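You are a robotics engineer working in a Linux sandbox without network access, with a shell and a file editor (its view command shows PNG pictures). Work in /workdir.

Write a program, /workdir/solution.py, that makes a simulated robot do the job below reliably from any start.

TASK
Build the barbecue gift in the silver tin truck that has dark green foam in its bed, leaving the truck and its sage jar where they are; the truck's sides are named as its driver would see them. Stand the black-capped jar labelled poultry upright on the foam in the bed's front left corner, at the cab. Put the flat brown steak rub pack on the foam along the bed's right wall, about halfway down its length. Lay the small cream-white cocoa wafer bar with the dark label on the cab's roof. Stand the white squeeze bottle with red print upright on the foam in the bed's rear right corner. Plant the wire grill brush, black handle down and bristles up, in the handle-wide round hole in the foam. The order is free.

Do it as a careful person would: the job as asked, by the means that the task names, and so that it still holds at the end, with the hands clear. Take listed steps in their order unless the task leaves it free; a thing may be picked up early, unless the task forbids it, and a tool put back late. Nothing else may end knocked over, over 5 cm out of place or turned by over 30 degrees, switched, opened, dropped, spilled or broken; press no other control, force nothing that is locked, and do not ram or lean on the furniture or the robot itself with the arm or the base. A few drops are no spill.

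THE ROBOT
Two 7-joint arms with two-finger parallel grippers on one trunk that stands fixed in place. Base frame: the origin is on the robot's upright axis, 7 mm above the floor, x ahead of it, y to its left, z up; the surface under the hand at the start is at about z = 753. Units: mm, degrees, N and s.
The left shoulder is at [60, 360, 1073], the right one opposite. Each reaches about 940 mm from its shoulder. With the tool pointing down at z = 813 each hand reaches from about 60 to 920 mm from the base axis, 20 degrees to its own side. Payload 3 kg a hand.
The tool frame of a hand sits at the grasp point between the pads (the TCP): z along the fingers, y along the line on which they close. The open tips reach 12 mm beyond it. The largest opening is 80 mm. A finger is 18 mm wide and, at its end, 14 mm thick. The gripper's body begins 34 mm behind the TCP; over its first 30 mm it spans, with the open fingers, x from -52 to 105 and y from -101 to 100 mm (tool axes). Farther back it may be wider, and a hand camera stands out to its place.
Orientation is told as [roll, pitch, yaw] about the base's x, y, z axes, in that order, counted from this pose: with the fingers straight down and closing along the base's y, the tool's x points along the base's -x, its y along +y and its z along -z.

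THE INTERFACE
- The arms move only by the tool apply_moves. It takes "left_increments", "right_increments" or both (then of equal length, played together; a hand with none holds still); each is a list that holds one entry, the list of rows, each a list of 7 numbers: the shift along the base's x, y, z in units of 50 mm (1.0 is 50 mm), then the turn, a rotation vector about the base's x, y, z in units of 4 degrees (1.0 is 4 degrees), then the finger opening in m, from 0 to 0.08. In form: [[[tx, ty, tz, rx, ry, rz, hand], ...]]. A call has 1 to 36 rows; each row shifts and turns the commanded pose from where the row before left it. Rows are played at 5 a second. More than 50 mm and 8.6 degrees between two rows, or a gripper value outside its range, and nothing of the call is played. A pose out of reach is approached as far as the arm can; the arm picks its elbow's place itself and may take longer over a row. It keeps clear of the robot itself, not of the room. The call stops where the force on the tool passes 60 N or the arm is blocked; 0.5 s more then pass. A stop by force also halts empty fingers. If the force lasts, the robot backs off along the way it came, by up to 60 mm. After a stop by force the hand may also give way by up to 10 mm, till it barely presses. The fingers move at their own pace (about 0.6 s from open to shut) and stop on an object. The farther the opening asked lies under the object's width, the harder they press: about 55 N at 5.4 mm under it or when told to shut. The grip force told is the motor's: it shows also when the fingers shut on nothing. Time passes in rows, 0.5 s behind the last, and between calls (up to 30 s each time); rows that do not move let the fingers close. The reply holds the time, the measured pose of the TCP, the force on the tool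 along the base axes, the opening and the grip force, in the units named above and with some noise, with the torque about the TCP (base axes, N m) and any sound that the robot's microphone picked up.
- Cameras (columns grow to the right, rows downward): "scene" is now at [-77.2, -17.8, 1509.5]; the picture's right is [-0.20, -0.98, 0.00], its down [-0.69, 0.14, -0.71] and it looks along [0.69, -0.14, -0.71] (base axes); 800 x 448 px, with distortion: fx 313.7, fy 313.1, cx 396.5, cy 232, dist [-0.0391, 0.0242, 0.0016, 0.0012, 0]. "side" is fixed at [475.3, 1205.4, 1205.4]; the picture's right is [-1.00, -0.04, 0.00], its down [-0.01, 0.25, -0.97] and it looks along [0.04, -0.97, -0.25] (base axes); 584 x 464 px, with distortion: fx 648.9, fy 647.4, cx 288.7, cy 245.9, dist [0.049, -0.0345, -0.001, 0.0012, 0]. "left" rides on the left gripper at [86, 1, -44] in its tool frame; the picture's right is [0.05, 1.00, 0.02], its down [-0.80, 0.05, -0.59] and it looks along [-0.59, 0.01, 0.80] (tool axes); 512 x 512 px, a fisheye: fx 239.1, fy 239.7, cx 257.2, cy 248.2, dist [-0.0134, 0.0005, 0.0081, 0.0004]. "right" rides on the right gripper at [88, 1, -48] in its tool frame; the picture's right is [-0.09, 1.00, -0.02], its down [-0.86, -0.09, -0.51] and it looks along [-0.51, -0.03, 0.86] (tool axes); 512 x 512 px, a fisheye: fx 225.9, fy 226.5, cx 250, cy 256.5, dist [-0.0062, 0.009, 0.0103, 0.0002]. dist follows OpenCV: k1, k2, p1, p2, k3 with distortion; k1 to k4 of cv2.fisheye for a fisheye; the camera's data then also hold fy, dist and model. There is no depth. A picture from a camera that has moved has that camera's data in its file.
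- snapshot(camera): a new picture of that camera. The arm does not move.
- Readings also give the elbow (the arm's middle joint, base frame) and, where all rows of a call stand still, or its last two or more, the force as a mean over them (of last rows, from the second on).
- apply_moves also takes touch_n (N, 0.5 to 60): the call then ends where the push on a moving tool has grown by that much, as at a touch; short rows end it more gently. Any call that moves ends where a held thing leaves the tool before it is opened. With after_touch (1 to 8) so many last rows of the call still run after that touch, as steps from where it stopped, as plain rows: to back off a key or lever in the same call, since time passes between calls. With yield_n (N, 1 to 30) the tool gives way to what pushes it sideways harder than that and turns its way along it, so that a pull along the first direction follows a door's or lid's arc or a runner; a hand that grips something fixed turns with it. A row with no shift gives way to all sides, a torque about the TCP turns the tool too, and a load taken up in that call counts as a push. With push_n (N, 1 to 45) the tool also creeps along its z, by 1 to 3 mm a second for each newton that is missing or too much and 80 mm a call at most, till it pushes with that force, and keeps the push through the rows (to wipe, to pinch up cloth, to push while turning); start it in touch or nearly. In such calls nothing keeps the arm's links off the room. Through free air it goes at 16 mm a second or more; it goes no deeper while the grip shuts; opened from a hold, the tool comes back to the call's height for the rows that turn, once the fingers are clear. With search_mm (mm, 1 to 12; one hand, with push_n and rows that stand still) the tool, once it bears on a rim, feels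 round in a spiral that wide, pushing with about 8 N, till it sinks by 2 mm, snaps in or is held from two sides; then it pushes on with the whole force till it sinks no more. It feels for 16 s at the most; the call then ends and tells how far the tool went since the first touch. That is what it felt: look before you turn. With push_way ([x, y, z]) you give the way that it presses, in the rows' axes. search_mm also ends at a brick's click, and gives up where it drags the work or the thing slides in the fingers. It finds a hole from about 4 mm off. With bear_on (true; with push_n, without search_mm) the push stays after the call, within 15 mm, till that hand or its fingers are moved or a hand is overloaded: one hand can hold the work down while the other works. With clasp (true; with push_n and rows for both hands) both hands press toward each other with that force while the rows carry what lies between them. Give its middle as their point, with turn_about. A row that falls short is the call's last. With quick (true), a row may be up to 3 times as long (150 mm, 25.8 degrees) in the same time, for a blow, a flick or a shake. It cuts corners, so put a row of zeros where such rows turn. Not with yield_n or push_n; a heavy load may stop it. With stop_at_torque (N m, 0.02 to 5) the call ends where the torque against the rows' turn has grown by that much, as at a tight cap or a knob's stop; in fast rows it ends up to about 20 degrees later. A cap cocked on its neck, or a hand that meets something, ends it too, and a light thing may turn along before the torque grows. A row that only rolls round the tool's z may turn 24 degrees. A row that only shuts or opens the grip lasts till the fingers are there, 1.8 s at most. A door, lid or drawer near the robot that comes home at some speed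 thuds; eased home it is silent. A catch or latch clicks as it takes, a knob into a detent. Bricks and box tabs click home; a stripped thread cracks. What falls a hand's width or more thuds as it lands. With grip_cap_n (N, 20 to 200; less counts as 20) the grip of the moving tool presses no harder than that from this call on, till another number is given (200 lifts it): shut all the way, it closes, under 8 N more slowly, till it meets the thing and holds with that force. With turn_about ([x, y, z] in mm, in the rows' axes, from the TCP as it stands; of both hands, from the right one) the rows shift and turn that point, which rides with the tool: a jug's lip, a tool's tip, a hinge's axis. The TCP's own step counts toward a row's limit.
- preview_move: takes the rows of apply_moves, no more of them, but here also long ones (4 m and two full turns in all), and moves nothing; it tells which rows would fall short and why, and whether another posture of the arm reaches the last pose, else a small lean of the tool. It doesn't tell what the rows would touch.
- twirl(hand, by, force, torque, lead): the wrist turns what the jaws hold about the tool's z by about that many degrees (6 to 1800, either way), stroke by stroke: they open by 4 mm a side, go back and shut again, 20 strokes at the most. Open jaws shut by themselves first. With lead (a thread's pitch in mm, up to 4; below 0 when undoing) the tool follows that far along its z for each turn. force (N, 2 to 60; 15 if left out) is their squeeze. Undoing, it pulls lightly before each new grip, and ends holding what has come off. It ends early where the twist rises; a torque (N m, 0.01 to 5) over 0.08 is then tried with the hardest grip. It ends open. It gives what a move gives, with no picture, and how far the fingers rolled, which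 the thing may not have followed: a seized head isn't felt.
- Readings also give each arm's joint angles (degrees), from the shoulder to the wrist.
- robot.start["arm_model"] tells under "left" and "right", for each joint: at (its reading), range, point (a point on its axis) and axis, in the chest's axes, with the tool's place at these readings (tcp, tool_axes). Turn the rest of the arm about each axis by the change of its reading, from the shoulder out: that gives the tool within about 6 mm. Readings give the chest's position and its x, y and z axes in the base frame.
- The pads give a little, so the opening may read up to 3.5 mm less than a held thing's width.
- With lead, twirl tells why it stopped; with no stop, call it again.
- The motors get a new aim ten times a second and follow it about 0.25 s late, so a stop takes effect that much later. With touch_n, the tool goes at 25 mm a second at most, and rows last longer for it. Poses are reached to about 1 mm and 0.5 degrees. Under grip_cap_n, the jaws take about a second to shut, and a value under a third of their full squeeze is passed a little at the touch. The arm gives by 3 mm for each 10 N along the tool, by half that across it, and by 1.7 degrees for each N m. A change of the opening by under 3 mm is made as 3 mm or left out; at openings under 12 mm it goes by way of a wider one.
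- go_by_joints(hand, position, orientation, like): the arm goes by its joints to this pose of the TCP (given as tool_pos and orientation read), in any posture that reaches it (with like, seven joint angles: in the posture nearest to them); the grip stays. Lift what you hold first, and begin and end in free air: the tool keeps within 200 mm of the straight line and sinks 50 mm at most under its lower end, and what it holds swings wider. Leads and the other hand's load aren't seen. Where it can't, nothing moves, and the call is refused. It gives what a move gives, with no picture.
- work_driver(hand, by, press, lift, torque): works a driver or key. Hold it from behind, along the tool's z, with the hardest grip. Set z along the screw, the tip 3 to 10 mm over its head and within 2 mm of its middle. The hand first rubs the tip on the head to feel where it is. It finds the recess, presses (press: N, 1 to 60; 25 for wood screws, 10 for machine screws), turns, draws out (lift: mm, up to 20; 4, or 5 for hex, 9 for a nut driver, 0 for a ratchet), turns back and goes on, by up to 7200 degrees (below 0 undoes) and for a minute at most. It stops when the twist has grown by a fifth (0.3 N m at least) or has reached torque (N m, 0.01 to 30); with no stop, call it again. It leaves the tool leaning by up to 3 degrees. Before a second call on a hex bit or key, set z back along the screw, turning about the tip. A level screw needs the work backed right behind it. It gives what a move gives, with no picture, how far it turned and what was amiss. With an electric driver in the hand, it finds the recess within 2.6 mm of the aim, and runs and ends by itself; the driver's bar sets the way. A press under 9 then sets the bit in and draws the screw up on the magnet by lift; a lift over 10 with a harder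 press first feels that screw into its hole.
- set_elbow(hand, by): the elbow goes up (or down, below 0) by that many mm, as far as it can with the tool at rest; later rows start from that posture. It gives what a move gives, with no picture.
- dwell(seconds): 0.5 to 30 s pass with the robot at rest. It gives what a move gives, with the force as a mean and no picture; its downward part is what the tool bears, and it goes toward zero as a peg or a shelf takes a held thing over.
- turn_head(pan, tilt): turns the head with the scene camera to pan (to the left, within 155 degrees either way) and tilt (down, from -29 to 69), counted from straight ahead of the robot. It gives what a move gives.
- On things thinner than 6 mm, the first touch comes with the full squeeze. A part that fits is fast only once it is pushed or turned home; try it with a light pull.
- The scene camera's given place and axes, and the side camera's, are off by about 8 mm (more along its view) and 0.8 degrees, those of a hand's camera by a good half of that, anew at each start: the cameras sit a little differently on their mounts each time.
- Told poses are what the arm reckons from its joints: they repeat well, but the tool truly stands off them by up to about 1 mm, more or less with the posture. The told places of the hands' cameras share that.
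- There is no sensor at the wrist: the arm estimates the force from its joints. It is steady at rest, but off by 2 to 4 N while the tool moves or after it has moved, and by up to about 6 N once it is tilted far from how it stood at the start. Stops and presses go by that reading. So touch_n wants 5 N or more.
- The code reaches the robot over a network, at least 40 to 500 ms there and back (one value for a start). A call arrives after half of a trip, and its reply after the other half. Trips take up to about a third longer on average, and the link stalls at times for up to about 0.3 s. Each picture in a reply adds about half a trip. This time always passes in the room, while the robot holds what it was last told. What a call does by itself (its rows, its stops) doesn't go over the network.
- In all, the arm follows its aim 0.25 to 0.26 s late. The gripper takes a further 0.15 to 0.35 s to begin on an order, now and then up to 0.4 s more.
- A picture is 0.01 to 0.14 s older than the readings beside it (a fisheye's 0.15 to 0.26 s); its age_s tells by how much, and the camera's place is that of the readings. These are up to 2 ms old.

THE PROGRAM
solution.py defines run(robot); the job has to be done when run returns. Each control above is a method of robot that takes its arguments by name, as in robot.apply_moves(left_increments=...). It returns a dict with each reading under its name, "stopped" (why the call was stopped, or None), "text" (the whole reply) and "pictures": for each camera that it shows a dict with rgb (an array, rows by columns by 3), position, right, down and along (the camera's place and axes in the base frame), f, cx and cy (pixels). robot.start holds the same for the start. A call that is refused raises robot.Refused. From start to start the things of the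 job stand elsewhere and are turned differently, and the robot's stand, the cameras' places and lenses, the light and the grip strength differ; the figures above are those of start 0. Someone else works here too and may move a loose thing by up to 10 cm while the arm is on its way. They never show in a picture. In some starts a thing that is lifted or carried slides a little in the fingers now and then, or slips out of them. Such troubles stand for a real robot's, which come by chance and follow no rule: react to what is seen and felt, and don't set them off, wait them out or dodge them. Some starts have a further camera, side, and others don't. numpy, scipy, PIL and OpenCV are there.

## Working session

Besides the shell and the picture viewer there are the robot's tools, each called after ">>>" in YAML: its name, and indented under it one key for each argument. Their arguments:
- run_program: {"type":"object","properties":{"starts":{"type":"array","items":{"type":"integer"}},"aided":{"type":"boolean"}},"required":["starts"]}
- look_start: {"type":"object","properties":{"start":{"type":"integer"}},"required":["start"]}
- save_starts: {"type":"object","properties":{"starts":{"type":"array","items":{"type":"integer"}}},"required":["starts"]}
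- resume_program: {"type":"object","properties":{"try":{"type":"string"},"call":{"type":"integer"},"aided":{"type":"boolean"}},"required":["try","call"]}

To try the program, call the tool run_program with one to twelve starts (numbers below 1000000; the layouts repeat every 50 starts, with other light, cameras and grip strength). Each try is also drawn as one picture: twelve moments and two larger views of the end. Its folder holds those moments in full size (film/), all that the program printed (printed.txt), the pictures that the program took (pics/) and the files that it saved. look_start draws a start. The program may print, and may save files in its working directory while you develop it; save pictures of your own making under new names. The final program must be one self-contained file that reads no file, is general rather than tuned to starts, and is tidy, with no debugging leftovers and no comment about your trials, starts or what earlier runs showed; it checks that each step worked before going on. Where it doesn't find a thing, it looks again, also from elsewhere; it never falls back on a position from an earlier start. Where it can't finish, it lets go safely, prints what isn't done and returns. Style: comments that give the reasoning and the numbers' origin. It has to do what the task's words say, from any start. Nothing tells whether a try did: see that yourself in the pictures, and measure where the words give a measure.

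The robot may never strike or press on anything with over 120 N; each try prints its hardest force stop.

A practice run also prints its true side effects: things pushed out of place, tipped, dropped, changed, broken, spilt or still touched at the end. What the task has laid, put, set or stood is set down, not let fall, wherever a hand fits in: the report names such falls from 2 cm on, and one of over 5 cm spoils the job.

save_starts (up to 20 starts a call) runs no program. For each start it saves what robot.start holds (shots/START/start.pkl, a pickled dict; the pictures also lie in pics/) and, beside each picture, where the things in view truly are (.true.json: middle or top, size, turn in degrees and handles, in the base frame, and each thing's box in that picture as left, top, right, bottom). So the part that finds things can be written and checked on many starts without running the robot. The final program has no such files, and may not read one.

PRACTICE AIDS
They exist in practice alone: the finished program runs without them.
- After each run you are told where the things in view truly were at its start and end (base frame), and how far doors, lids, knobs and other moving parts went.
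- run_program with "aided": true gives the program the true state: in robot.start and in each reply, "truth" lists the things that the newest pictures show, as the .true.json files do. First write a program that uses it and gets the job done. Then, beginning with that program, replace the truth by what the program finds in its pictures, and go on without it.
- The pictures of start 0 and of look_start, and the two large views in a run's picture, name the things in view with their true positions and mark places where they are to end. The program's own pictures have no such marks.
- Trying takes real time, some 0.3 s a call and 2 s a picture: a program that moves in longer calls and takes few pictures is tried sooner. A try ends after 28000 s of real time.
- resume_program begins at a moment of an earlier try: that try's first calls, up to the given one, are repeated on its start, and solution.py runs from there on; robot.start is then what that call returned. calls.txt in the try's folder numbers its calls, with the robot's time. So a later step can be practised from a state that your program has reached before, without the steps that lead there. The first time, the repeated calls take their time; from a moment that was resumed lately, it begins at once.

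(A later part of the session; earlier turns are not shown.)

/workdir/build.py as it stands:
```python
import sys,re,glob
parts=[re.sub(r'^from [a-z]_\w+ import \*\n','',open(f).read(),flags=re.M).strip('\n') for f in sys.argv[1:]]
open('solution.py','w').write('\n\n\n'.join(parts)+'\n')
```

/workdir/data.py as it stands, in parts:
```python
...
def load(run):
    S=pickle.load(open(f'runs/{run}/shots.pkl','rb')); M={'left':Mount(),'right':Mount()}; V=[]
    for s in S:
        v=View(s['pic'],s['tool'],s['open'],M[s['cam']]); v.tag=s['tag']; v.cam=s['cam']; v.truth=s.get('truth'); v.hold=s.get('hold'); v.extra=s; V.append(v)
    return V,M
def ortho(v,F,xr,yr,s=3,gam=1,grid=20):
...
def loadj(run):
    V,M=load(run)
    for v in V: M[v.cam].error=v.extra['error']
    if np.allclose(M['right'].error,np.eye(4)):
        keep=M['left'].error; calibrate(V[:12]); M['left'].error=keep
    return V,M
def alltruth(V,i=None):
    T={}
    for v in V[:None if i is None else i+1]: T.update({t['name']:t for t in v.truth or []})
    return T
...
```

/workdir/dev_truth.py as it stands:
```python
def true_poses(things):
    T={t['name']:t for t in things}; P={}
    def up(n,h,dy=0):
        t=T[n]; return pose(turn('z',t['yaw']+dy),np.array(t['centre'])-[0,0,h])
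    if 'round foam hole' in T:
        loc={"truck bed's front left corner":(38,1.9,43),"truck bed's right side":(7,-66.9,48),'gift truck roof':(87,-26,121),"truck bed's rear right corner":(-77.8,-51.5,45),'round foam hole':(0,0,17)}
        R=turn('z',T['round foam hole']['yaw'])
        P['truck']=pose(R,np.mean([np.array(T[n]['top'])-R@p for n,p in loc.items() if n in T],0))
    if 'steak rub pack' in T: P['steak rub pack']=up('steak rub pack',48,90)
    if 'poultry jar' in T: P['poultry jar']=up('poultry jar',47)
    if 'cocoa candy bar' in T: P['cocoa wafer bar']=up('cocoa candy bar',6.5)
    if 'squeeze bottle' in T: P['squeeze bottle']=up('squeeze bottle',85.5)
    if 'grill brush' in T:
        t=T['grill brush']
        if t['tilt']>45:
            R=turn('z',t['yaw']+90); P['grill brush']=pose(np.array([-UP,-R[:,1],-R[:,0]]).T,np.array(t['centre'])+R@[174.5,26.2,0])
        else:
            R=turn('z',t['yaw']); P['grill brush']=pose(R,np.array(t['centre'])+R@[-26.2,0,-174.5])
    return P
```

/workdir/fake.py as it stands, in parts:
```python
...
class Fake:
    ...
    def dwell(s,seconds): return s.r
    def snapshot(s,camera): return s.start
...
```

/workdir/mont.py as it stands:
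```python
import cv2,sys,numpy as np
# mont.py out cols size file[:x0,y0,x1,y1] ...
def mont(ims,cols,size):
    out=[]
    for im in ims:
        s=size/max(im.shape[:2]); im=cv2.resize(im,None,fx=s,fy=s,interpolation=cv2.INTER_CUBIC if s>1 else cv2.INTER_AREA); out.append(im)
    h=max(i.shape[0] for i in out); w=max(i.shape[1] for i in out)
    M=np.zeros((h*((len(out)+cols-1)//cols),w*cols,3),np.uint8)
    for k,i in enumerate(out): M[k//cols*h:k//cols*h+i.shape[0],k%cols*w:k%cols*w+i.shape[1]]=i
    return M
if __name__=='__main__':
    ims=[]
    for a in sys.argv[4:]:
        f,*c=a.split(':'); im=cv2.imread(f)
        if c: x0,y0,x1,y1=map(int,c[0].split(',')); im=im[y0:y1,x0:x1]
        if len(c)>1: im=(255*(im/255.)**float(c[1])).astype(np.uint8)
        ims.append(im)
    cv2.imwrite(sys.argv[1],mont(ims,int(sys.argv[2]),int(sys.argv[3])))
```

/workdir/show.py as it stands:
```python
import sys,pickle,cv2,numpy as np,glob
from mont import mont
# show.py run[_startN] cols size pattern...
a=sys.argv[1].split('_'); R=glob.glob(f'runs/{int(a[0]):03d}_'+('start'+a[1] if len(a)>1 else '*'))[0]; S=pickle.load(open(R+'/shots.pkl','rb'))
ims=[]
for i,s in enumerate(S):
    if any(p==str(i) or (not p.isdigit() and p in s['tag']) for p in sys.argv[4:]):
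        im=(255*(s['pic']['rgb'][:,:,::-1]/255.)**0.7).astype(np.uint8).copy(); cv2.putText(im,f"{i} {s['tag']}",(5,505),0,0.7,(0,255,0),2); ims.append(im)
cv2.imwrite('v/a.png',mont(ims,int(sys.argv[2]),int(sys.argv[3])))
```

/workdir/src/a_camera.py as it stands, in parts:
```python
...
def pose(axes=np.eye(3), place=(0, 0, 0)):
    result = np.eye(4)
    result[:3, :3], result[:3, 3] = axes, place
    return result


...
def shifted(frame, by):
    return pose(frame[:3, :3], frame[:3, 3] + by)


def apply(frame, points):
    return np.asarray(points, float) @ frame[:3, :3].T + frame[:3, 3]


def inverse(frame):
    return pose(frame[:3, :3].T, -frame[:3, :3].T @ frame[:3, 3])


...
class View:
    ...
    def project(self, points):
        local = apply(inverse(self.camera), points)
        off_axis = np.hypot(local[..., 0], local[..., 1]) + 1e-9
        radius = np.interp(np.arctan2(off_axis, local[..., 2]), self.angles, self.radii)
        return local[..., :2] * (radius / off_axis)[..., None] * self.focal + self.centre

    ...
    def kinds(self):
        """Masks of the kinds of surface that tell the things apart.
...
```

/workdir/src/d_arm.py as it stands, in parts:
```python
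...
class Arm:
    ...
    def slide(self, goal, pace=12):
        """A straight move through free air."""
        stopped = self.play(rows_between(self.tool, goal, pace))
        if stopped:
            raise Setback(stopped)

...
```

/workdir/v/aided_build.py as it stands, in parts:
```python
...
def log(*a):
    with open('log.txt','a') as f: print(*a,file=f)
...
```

View /workdir/v/a.png

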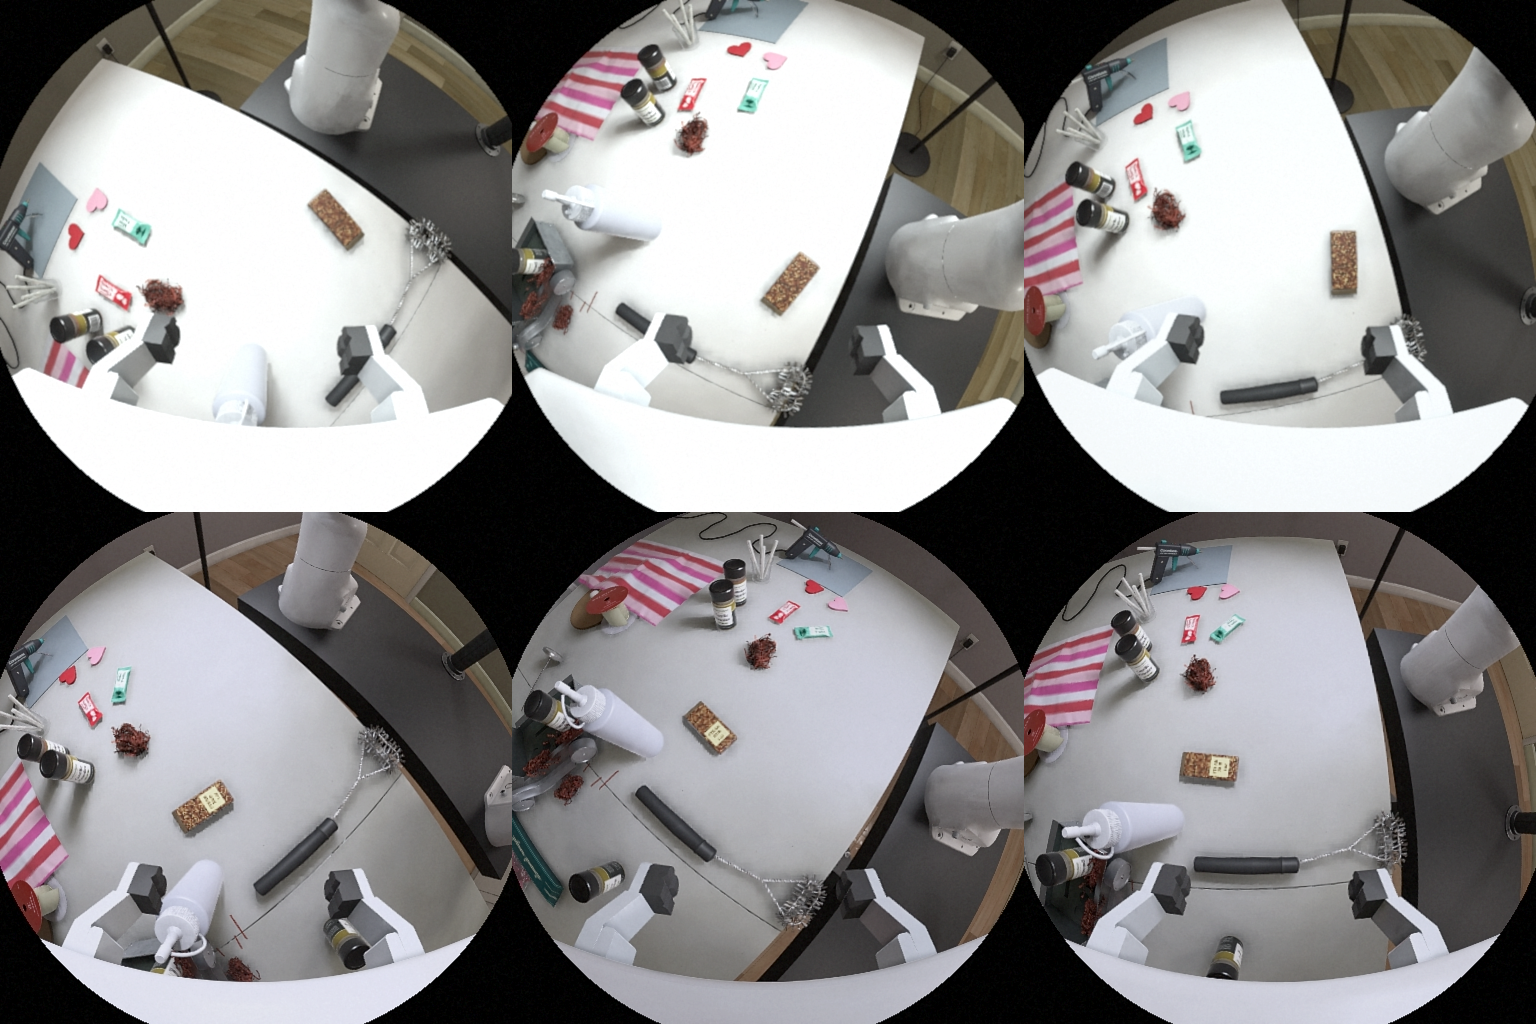

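```bash
cd /workdir && cat > t12.py <<'E'
from data import *
ims=[]
for r,idx in (('010_start1',[23,24,25,20,21,22]),('010_start2',[23,24,25,20,21,22]),('010_start0',[20,21,22,23,24,25])):
    V,M=loadj(r)
    for i in idx:
        v=V[i]; t=alltruth(V,i)['steak rub pack']; c=v.project(np.array(t['centre'])); d=np.linalg.norm(v.eye-t['centre']); half=min(240*65/d,170)
        W=250;k=W/(2*half);A=np.array([[k,0,W/2-k*c[0]],[0,k,W/2-k*c[1]]])
        ims.append(cv2.warpAffine(v.rgb[:,:,::-1],A,(W,W),flags=cv2.INTER_CUBIC))
        colour = cv2.GaussianBlur(v.rgb / v.white, (0, 0), 1.0); red, green, blue = np.moveaxis(np.log(colour + 0.05), 2, 0)
        s=np.s_[int(c[1])-5:int(c[1])+6,int(c[0])-5:int(c[0])+6]
        print(r,i,v.white,'warm',np.percentile((red-green)[s],[10,50,90]).round(2),'yel',np.percentile((green-blue)[s],[10,50,90]).round(2),'grey',colour[s].mean().round(2),v.kinds['brown'][s].mean().round(2))
print(t)
cv2.imwrite('v/a.png',mont(ims,6,250))
E
python3 t12.py
```

```text
010_start1 23 [197. 198. 195.] warm [0.28 0.31 0.34] yel [0.21 0.24 0.26] grey 0.47 1.0
010_start1 24 [201.  200.5 197. ] warm [0.25 0.27 0.31] yel [0.19 0.23 0.27] grey 0.49 1.0
010_start1 25 [207. 210. 207.] warm [0.26 0.3  0.34] yel [0.21 0.24 0.26] grey 0.43 1.0
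010_start1 20 [220. 223. 221.] warm [0.03 0.11 0.16] yel [0.06 0.11 0.18] grey 0.76 0.81
010_start1 21 [239. 244. 241.] warm [0.05 0.08 0.17] yel [0.04 0.06 0.14] grey 0.77 0.72
010_start1 22 [232. 236. 233.] warm [0.17 0.2  0.23] yel [0.15 0.18 0.21] grey 0.63 1.0
010_start2 23 [176. 175. 182.] warm [0.03 0.26 0.36] yel [0.23 0.31 0.33] grey 0.68 0.81
010_start2 24 [165. 164. 171.] warm [0.02 0.23 0.39] yel [0.24 0.33 0.38] grey 0.72 0.61
010_start2 25 [166. 165. 172.] warm [0.02 0.24 0.38] yel [0.23 0.33 0.37] grey 0.74 0.67
010_start2 20 [198. 199. 209.] warm [0.05 0.1  0.22] yel [0.04 0.07 0.24] grey 0.35 0.82
010_start2 21 [201. 203. 214.] warm [0.06 0.06 0.08] yel [0.04 0.05 0.06] grey 0.6 0.53
010_start2 22 [205. 207. 219.] warm [0.08 0.1  0.13] yel [0.05 0.07 0.09] grey 0.41 0.89
010_start0 20 [210. 197. 198.] warm [0.1  0.14 0.21] yel [0.08 0.17 0.24] grey 0.47 0.99
010_start0 21 [200. 188. 190.] warm [0.12 0.14 0.18] yel [0.1  0.19 0.23] grey 0.43 1.0
010_start0 22 [169. 158. 161.] warm [0.04 0.12 0.2 ] yel [0.05 0.12 0.26] grey 0.27 0.84
010_start0 23 [195. 184. 186.] warm [0.04 0.11 0.15] yel [0.07 0.12 0.2 ] grey 0.65 0.87
010_start0 24 [205. 193. 195.] warm [0.05 0.1  0.16] yel [0.08 0.12 0.16] grey 0.8 0.91
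010_start0 25 [200. 189. 190.] warm [0.11 0.14 0.2 ] yel [0.09 0.17 0.25] grey 0.4 1.0
{'name': 'steak rub pack', 'centre': [596.0, -102.0, 801.0], 'size': [40.0, 13.0, 96.0], 'yaw': -66.0, 'tilt': 0, 'foot_top_z': [753.0, 849.0]}
```

View /workdir/v/a.png

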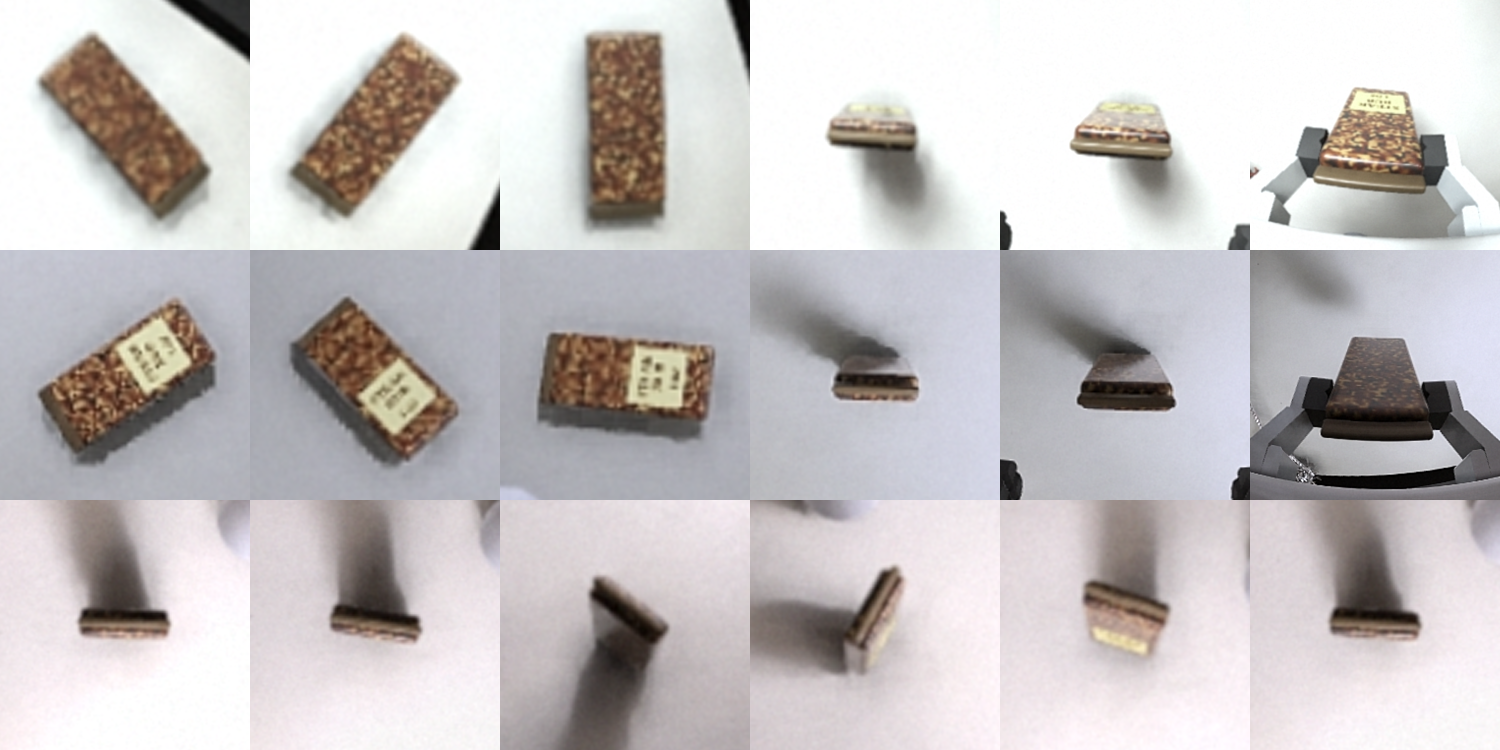

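```bash
cd /workdir && cat > t13.py <<'E'
from data import *
V,M=load(sys.argv[1]); seen=[]
for i,v in enumerate(V):
    for t in v.truth or []:
        if 'shred' in t['name']:
            c=np.array(t['centre'])
            m=[s for s in seen if np.linalg.norm(s[0]-c)<4 and s[1]==t['name']]
            if m: m[0][3]=i
            else: seen.append([c,t['name'],i,i,t['size'],t.get('yaw')])
for s in seen: print(*s)
E
python3 t13.py 010_start0; python3 show.py 10_0 3 512 9 34 35 51 53 54
```

```text
Traceback (most recent call last):
  File "/workdir/t13.py", line 9, in <module>
    else: seen.append([c,t['name'],i,i,t['size'],t.get('yaw')])
                                       ~^^^^^^^^
KeyError: 'size'
```

View /workdir/v/a.png

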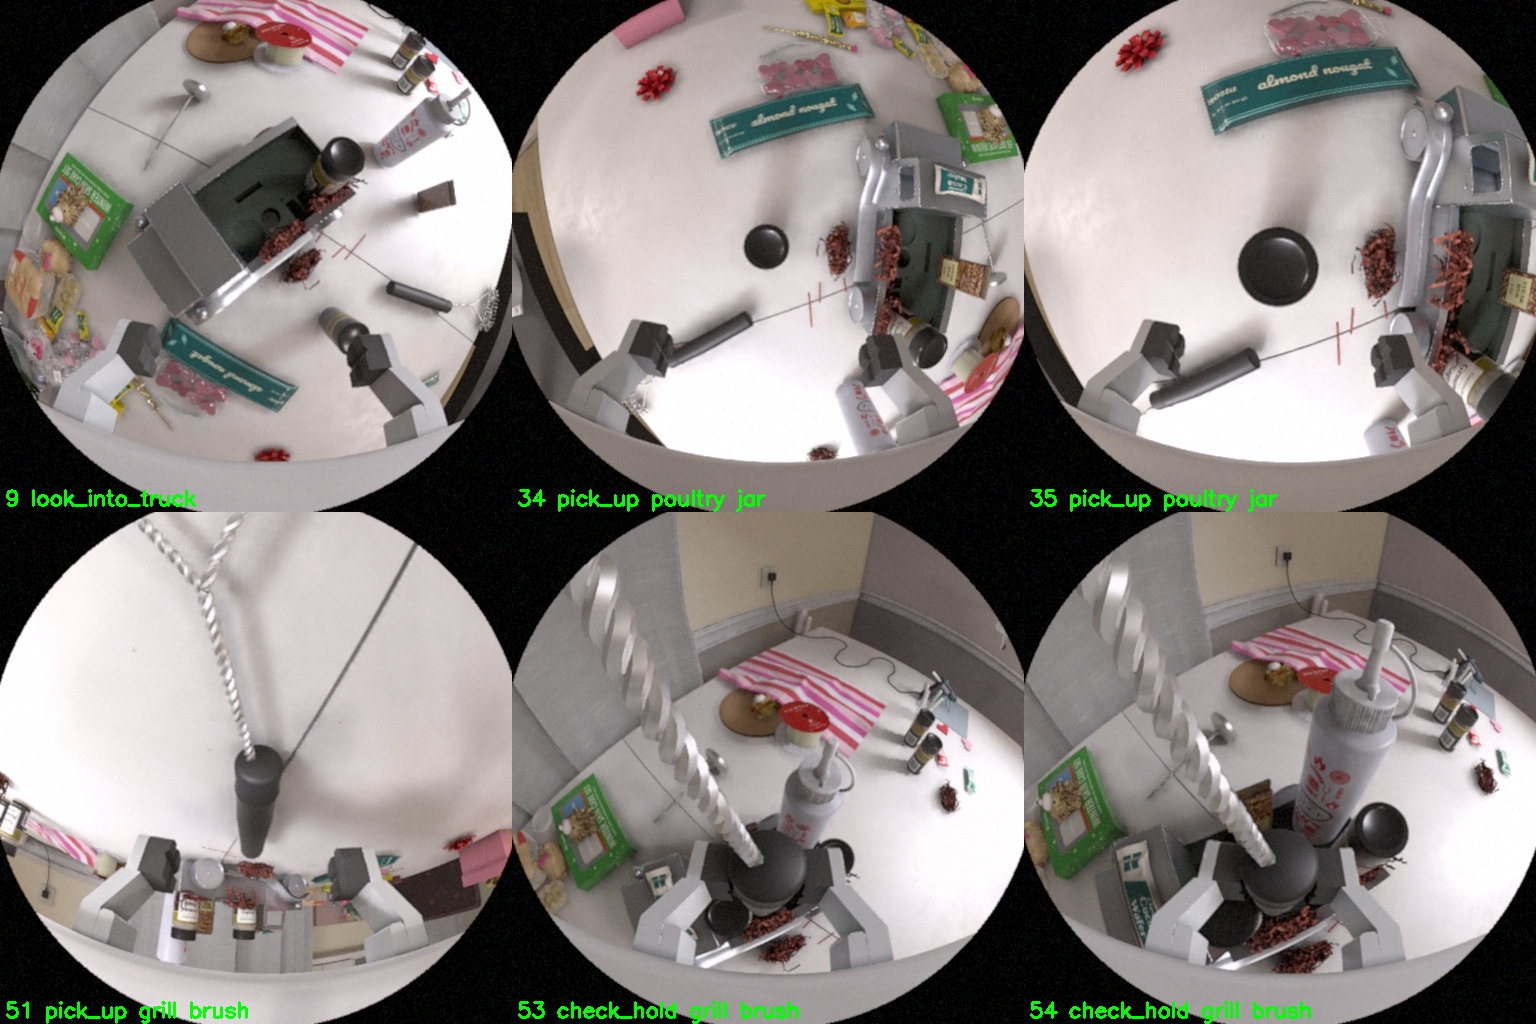

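```bash
cd /workdir && sed -i "s/t\['size'\]/t.get('size')/" t13.py && python3 t13.py 010_start0;  awk '$1>447' runs/010_start0/log.txt | grep 'feel' | cut -c1-130
```

```text
[ 580. -319.  763.] paper shred tuft 2 26 None None
[809.  76. 823.] paper shred tuft 5 54 None None
[771.  -6. 820.] paper shred tuft 6 44 None None
[692.  30. 754.] paper shred scrap 26 35 None None
[715.  48. 754.] paper shred scrap 33 35 None None
[762.  95. 763.] paper shred tuft 33 52 None None
[753.  40. 754.] paper shred scrap 33 36 None None
 448.2    . l feel [830.6  55.4 945.6] [ 11  48   8  80 104  38  52] F [ 2.8  3.9 -5.6] o 24.9 54.5 stopped in row 11 (left hand):
 452.4    . l feel [827.7  57.4 945.7] [ 11  47   8  81 104  39  51] F [ 3.7  3.5 -5.4] o 24.9 55.0 stopped in row 11 (left hand):
 458.9    . l feel [827.3  54.1 946.3] [ 11  47   9  80 104  38  51] F [ 3.7  3.8 -5.8] o 24.9 55.1 stopped in row 11 (left hand):
 463.8    . l feel [829.7  57.  946.2] [ 11  48   9  80 103  38  51] F [ 2.3  3.6 -6. ] o 24.9 55.1 stopped in row 10 (left hand):
 468.0    . l feel [830.1  54.3 946.3] [ 10  48   9  80 103  38  51] F [ 2.9  4.2 -6.4] o 24.9 55.0 stopped in row 11 (left hand):
 474.5    . l feel [825.   57.8 946.5] [ 10  47  10  81 103  38  50] F [ 3.4  4.6 -5.8] o 24.9 54.9 stopped in row 10 (left hand):
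 479.6    . l feel [825.8  54.5 946.4] [ 10  47  10  81 103  38  51] F [ 3.2  3.5 -5.5] o 24.9 55.1 stopped in row 10 (left hand):
 486.2    . l feel [831.9  56.7 946.2] [ 10  48  10  79 102  38  52] F [ 3.6  4.1 -5.9] o 24.9 55.3 stopped in row 11 (left hand):
 490.5    . l feel [831.4  53.8 945.9] [ 10  48  10  79 102  38  52] F [ 3.   4.2 -6.4] o 24.9 54.7 stopped in row 11 (left hand):
 494.9    . l feel [827.9  59.  946.3] [  9  47  10  81 103  38  50] F [ 3.2  4.3 -6.4] o 24.9 54.7 stopped in row 11 (left hand):
 501.4    . l feel [828.4  51.7 946.3] [ 10  48  11  80 103  37  51] F [ 2.1  3.6 -5. ] o 24.9 54.7 stopped in row 10 (left hand):
 507.9    . l feel [825.   56.8 946.5] [  9  47  11  81 103  37  50] F [ 3.5  3.6 -5.8] o 24.9 55.2 stopped in row 9 (left hand): 
 512.2    . l feel [832.3  55.6 945.9] [  9  48  11  79 102  37  51] F [ 3.2  4.2 -5.9] o 24.9 55.3 stopped in row 10 (left hand):
 519.0    . l feel [827.3  58.6 946.3] [  8  47  12  81 103  38  50] F [ 2.8  4.5 -6.8] o 24.9 54.3 stopped in row 10 (left hand):
 524.1    . l feel [827.1  51.6 946.4] [  9  48  12  80 102  36  51] F [ 2.9  4.1 -6. ] o 24.9 55.3 stopped in row 10 (left hand):
 530.2    . l feel [830.9  59.  946. ] [  8  48  12  80 101  37  52] F [ 3.1  5.3 -6.3] o 24.9 55.3 stopped in row 11 (left hand):
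 537.5    . l feel [830.4  51.7 946.1] [  9  48  12  79 102  36  51] F [ 2.8  4.1 -5.8] o 24.9 54.5 stopped in row 10 (left hand):
```

```bash
cd /workdir && cat > x_t.py <<'E'
def run(robot):
    arm=Arm(robot,'left',dict(robot.start)); arm.asked_opening=0.0
    ims=[]
    for d in ([0,0,130],[-170,0,0],[0,0,-140]):
        arm.slide(shifted(arm.tool,d)); robot.dwell(seconds=0.5); r=robot.snapshot(camera='left'); ims.append(r['pictures']['left']['rgb'])
    print([(t['name'][-5:],t['centre']) for t in r['truth'] if 'shred' in t['name']])
    cv2.imwrite('m.png',np.hstack(ims)[:,:,::-1])
E
python3 build.py src/[a-f]_*.py x_t.py
```

```text
(no output)
```

>>> resume_program:
  try: "010_start0"
  call: 369
  aided: true

```text
start 0: the program ran to its end; ended at 550 s after 9 calls; force stops 0; side effects: shred was pushed out of place; grill brush is still touched; picture: runs/012_start0/film.png
truly, at the start (base frame, mm): poultry jar middle [681.0, 149.0, 800.0], turned -71.0 degrees; truck bed's front left corner top [848.0, 88.0, 796.0], turned 61.0 degrees; steak rub pack middle [596.0, -102.0, 801.0], turned -66.0 degrees; truck bed's right side top [894.0, 28.0, 801.0], turned 61.0 degrees; cocoa candy bar middle [405.0, 205.0, 759.0], turned -144.0 degrees; gift truck roof top [896.0, 118.0, 874.0], turned 61.0 degrees; squeeze bottle middle [691.0, -151.0, 838.0], turned 126.0 degrees; truck bed's rear right corner top [840.0, -39.0, 798.0], turned 61.0 degrees; grill brush middle [441.0, 19.0, 766.0], turned -84.0 degrees; round foam hole top [832.0, 54.0, 770.0], turned 61.0 degrees; nozzle tip cap middle [691.0, -151.0, 962.0], turned 126.0 degrees; cap tether middle [672.0, -145.0, 938.0]; nozzle cap middle [691.0, -151.0, 939.0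], turned 126.0 degrees; jar cap middle [681.0, 149.0, 841.0], turned -71.0 degrees; jar cap middle [686.0, -349.0, 841.0], turned -93.0 degrees; garlic jar middle [686.0, -349.0, 800.0], turned -93.0 degrees
truly, at the end (base frame, mm): poultry jar middle [850.0, 88.0, 843.0], turned -97.0 degrees; truck bed's front left corner top [850.0, 88.0, 796.0], turned 61.0 degrees; steak rub pack middle [890.0, 8.0, 849.0], turned -119.0 degrees; truck bed's right side top [895.0, 27.0, 801.0], turned 61.0 degrees; cocoa candy bar middle [902.0, 119.0, 880.0], turned 151.0 degrees; gift truck roof top [897.0, 117.0, 874.0], turned 61.0 degrees; squeeze bottle middle [841.0, -43.0, 883.0], turned 158.0 degrees; truck bed's rear right corner top [840.0, -40.0, 798.0], turned 61.0 degrees; grill brush middle [688.0, 57.0, 964.0], turned 26.0 degrees; round foam hole top [833.0, 54.0, 770.0], turned 61.0 degrees; jar cap middle [791.0, -19.0, 889.0], turned -121.0 degrees; paper shred tuft middle [772.0, -6.0, 820.0]; sage jar middle [791.0, -19.0, 848.0], turned -121.0 degrees; gift truck rear left wheel middle [761.0, 13.0, 779.0], turned to -5.6 degrees (shut 0.0, open 360.0); cap tether middle [823.0, -51.0, 982.0]; jar cap middle [850.0, 88.0, 884.0], turned -97.0 degrees
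truly, parts that move: glue gun switch slides from 0 (shut) to 9 (open) mm: 0 at the start, 0 to 0 on the way, 0 at the end; glue gun trigger turns from 0 (shut) to 26 (open) degrees: -0 at the start, -0 to -0 on the way, -0 at the end; gift truck front left wheel turns from 0 (shut) to 360 (open) degrees: -0 at the start, -5.6 to -0 on the way, -5.6 at the end; gift truck rear left wheel turns from 0 (shut) to 360 (open) degrees: -0 at the start, -5.7 to -0 on the way, -5.6 at the end
[(' tuft', [772.0, -6.0, 820.0])]
```

```bash
cd /workdir && ls runs/012_start0 runs/010_start0/film && python3 - <<'E'
import cv2,numpy as np,glob
f=sorted(glob.glob('runs/010_start0/film/*.png'))
a=cv2.imread(f[1]);b=cv2.imread(f[-1]); m=cv2.imread('runs/012_start0/m.png')
t=np.hstack([a,b]); t=cv2.resize(t,(1536,int(t.shape[0]*1536/t.shape[1])))
cv2.imwrite('v/a.png',np.vstack([t,m]))
E
```

```text
runs/010_start0/film:
00_0s.png
01_25s.png
02_57s.png
03_74s.png
04_122s.png
05_158s.png
06_199s.png
07_252s.png
08_311s.png
09_366s.png
10_453s.png
11_539s.png

runs/012_start0:
calls.txt
film
film.png
m.png
pics
printed.txt
solution.py
```

View /workdir/v/a.png

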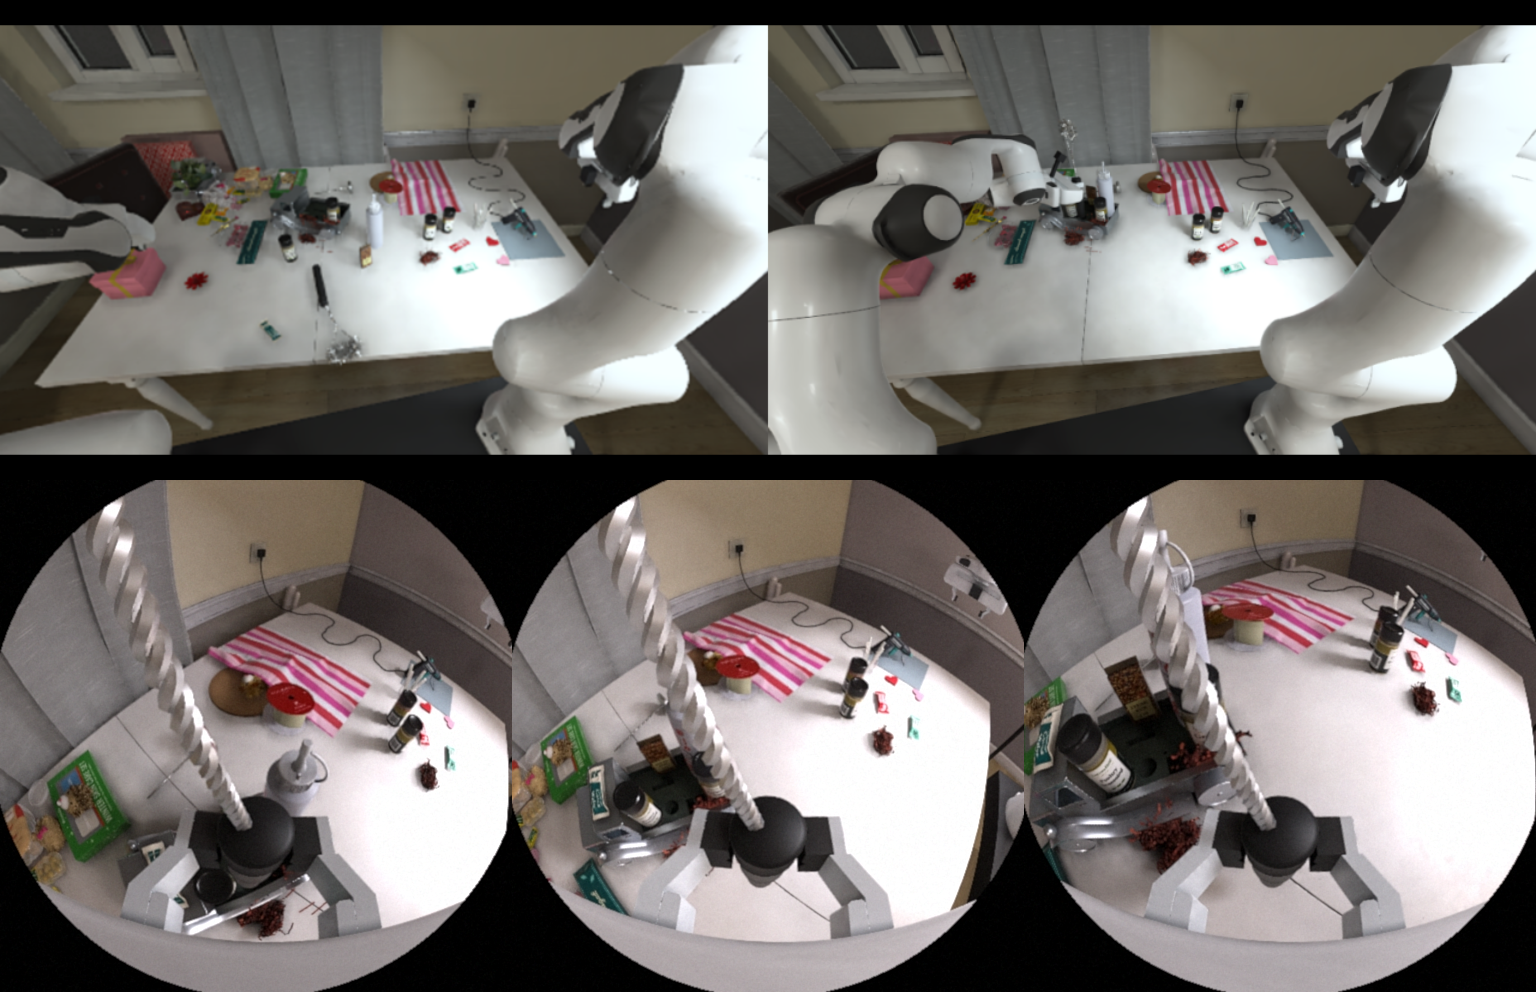

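```bash
cd /workdir
python3 show.py 10_0 4 384 14 16 27 29 36 38 44 46 13 43 52 47
```

```text
(no output)
```

View /workdir/v/a.png

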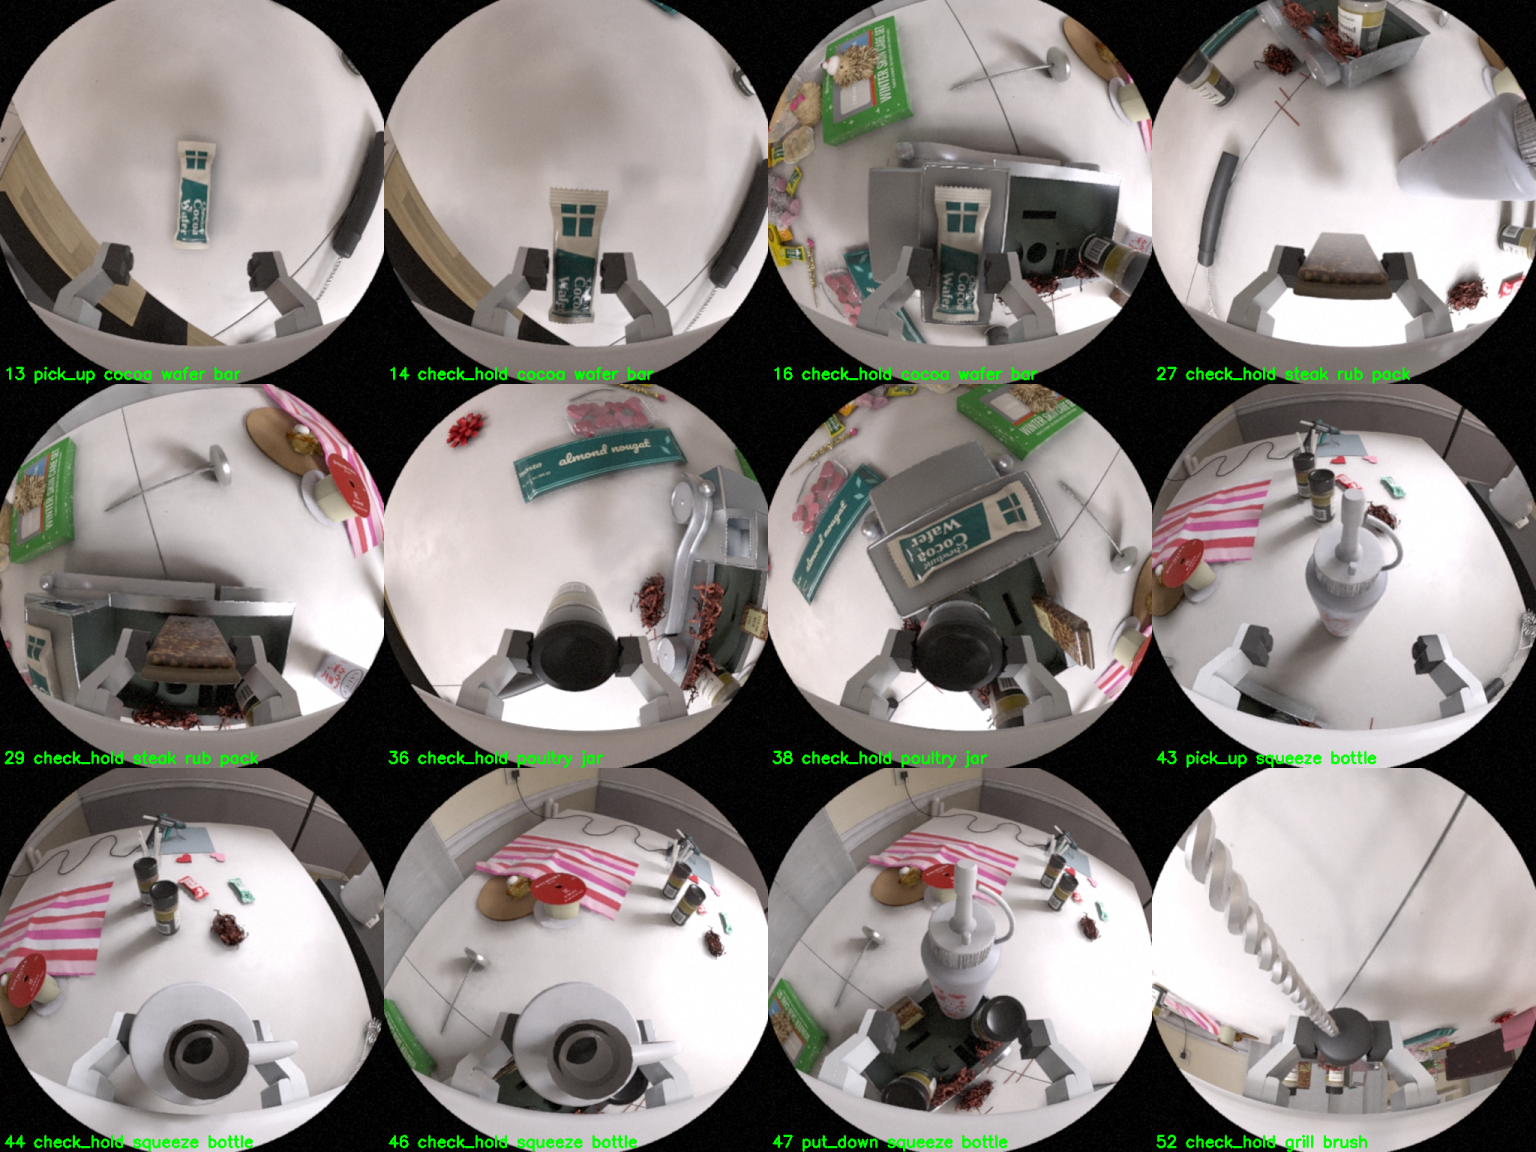

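```bash
cd /workdir
cat > t14.py <<'E'
from data import *
ims=[]
for r,idx in (('010_start2',[81,82,25]),('010_start1',[25])):
    V,M=loadj(r)
    for i in idx:
        v=V[i]; P=true_poses(list(alltruth(V,i).values()))['grill brush']
        F=P@pose(np.array([[0,0,1],[0,1,0],[-1,0,0]]).T)
        ims.append(ortho(v,F,(-15,365),(-35,35),4,0.6,10)); print(apply(inverse(P),v.eye).round())
cv2.imwrite('v/a.png',np.vstack(ims))
E
python3 t14.py
```

```text
[-343.  -60.   47.]
[-343.  -44.  135.]
[-344.   93.  118.]
[-348.  192.  163.]
```

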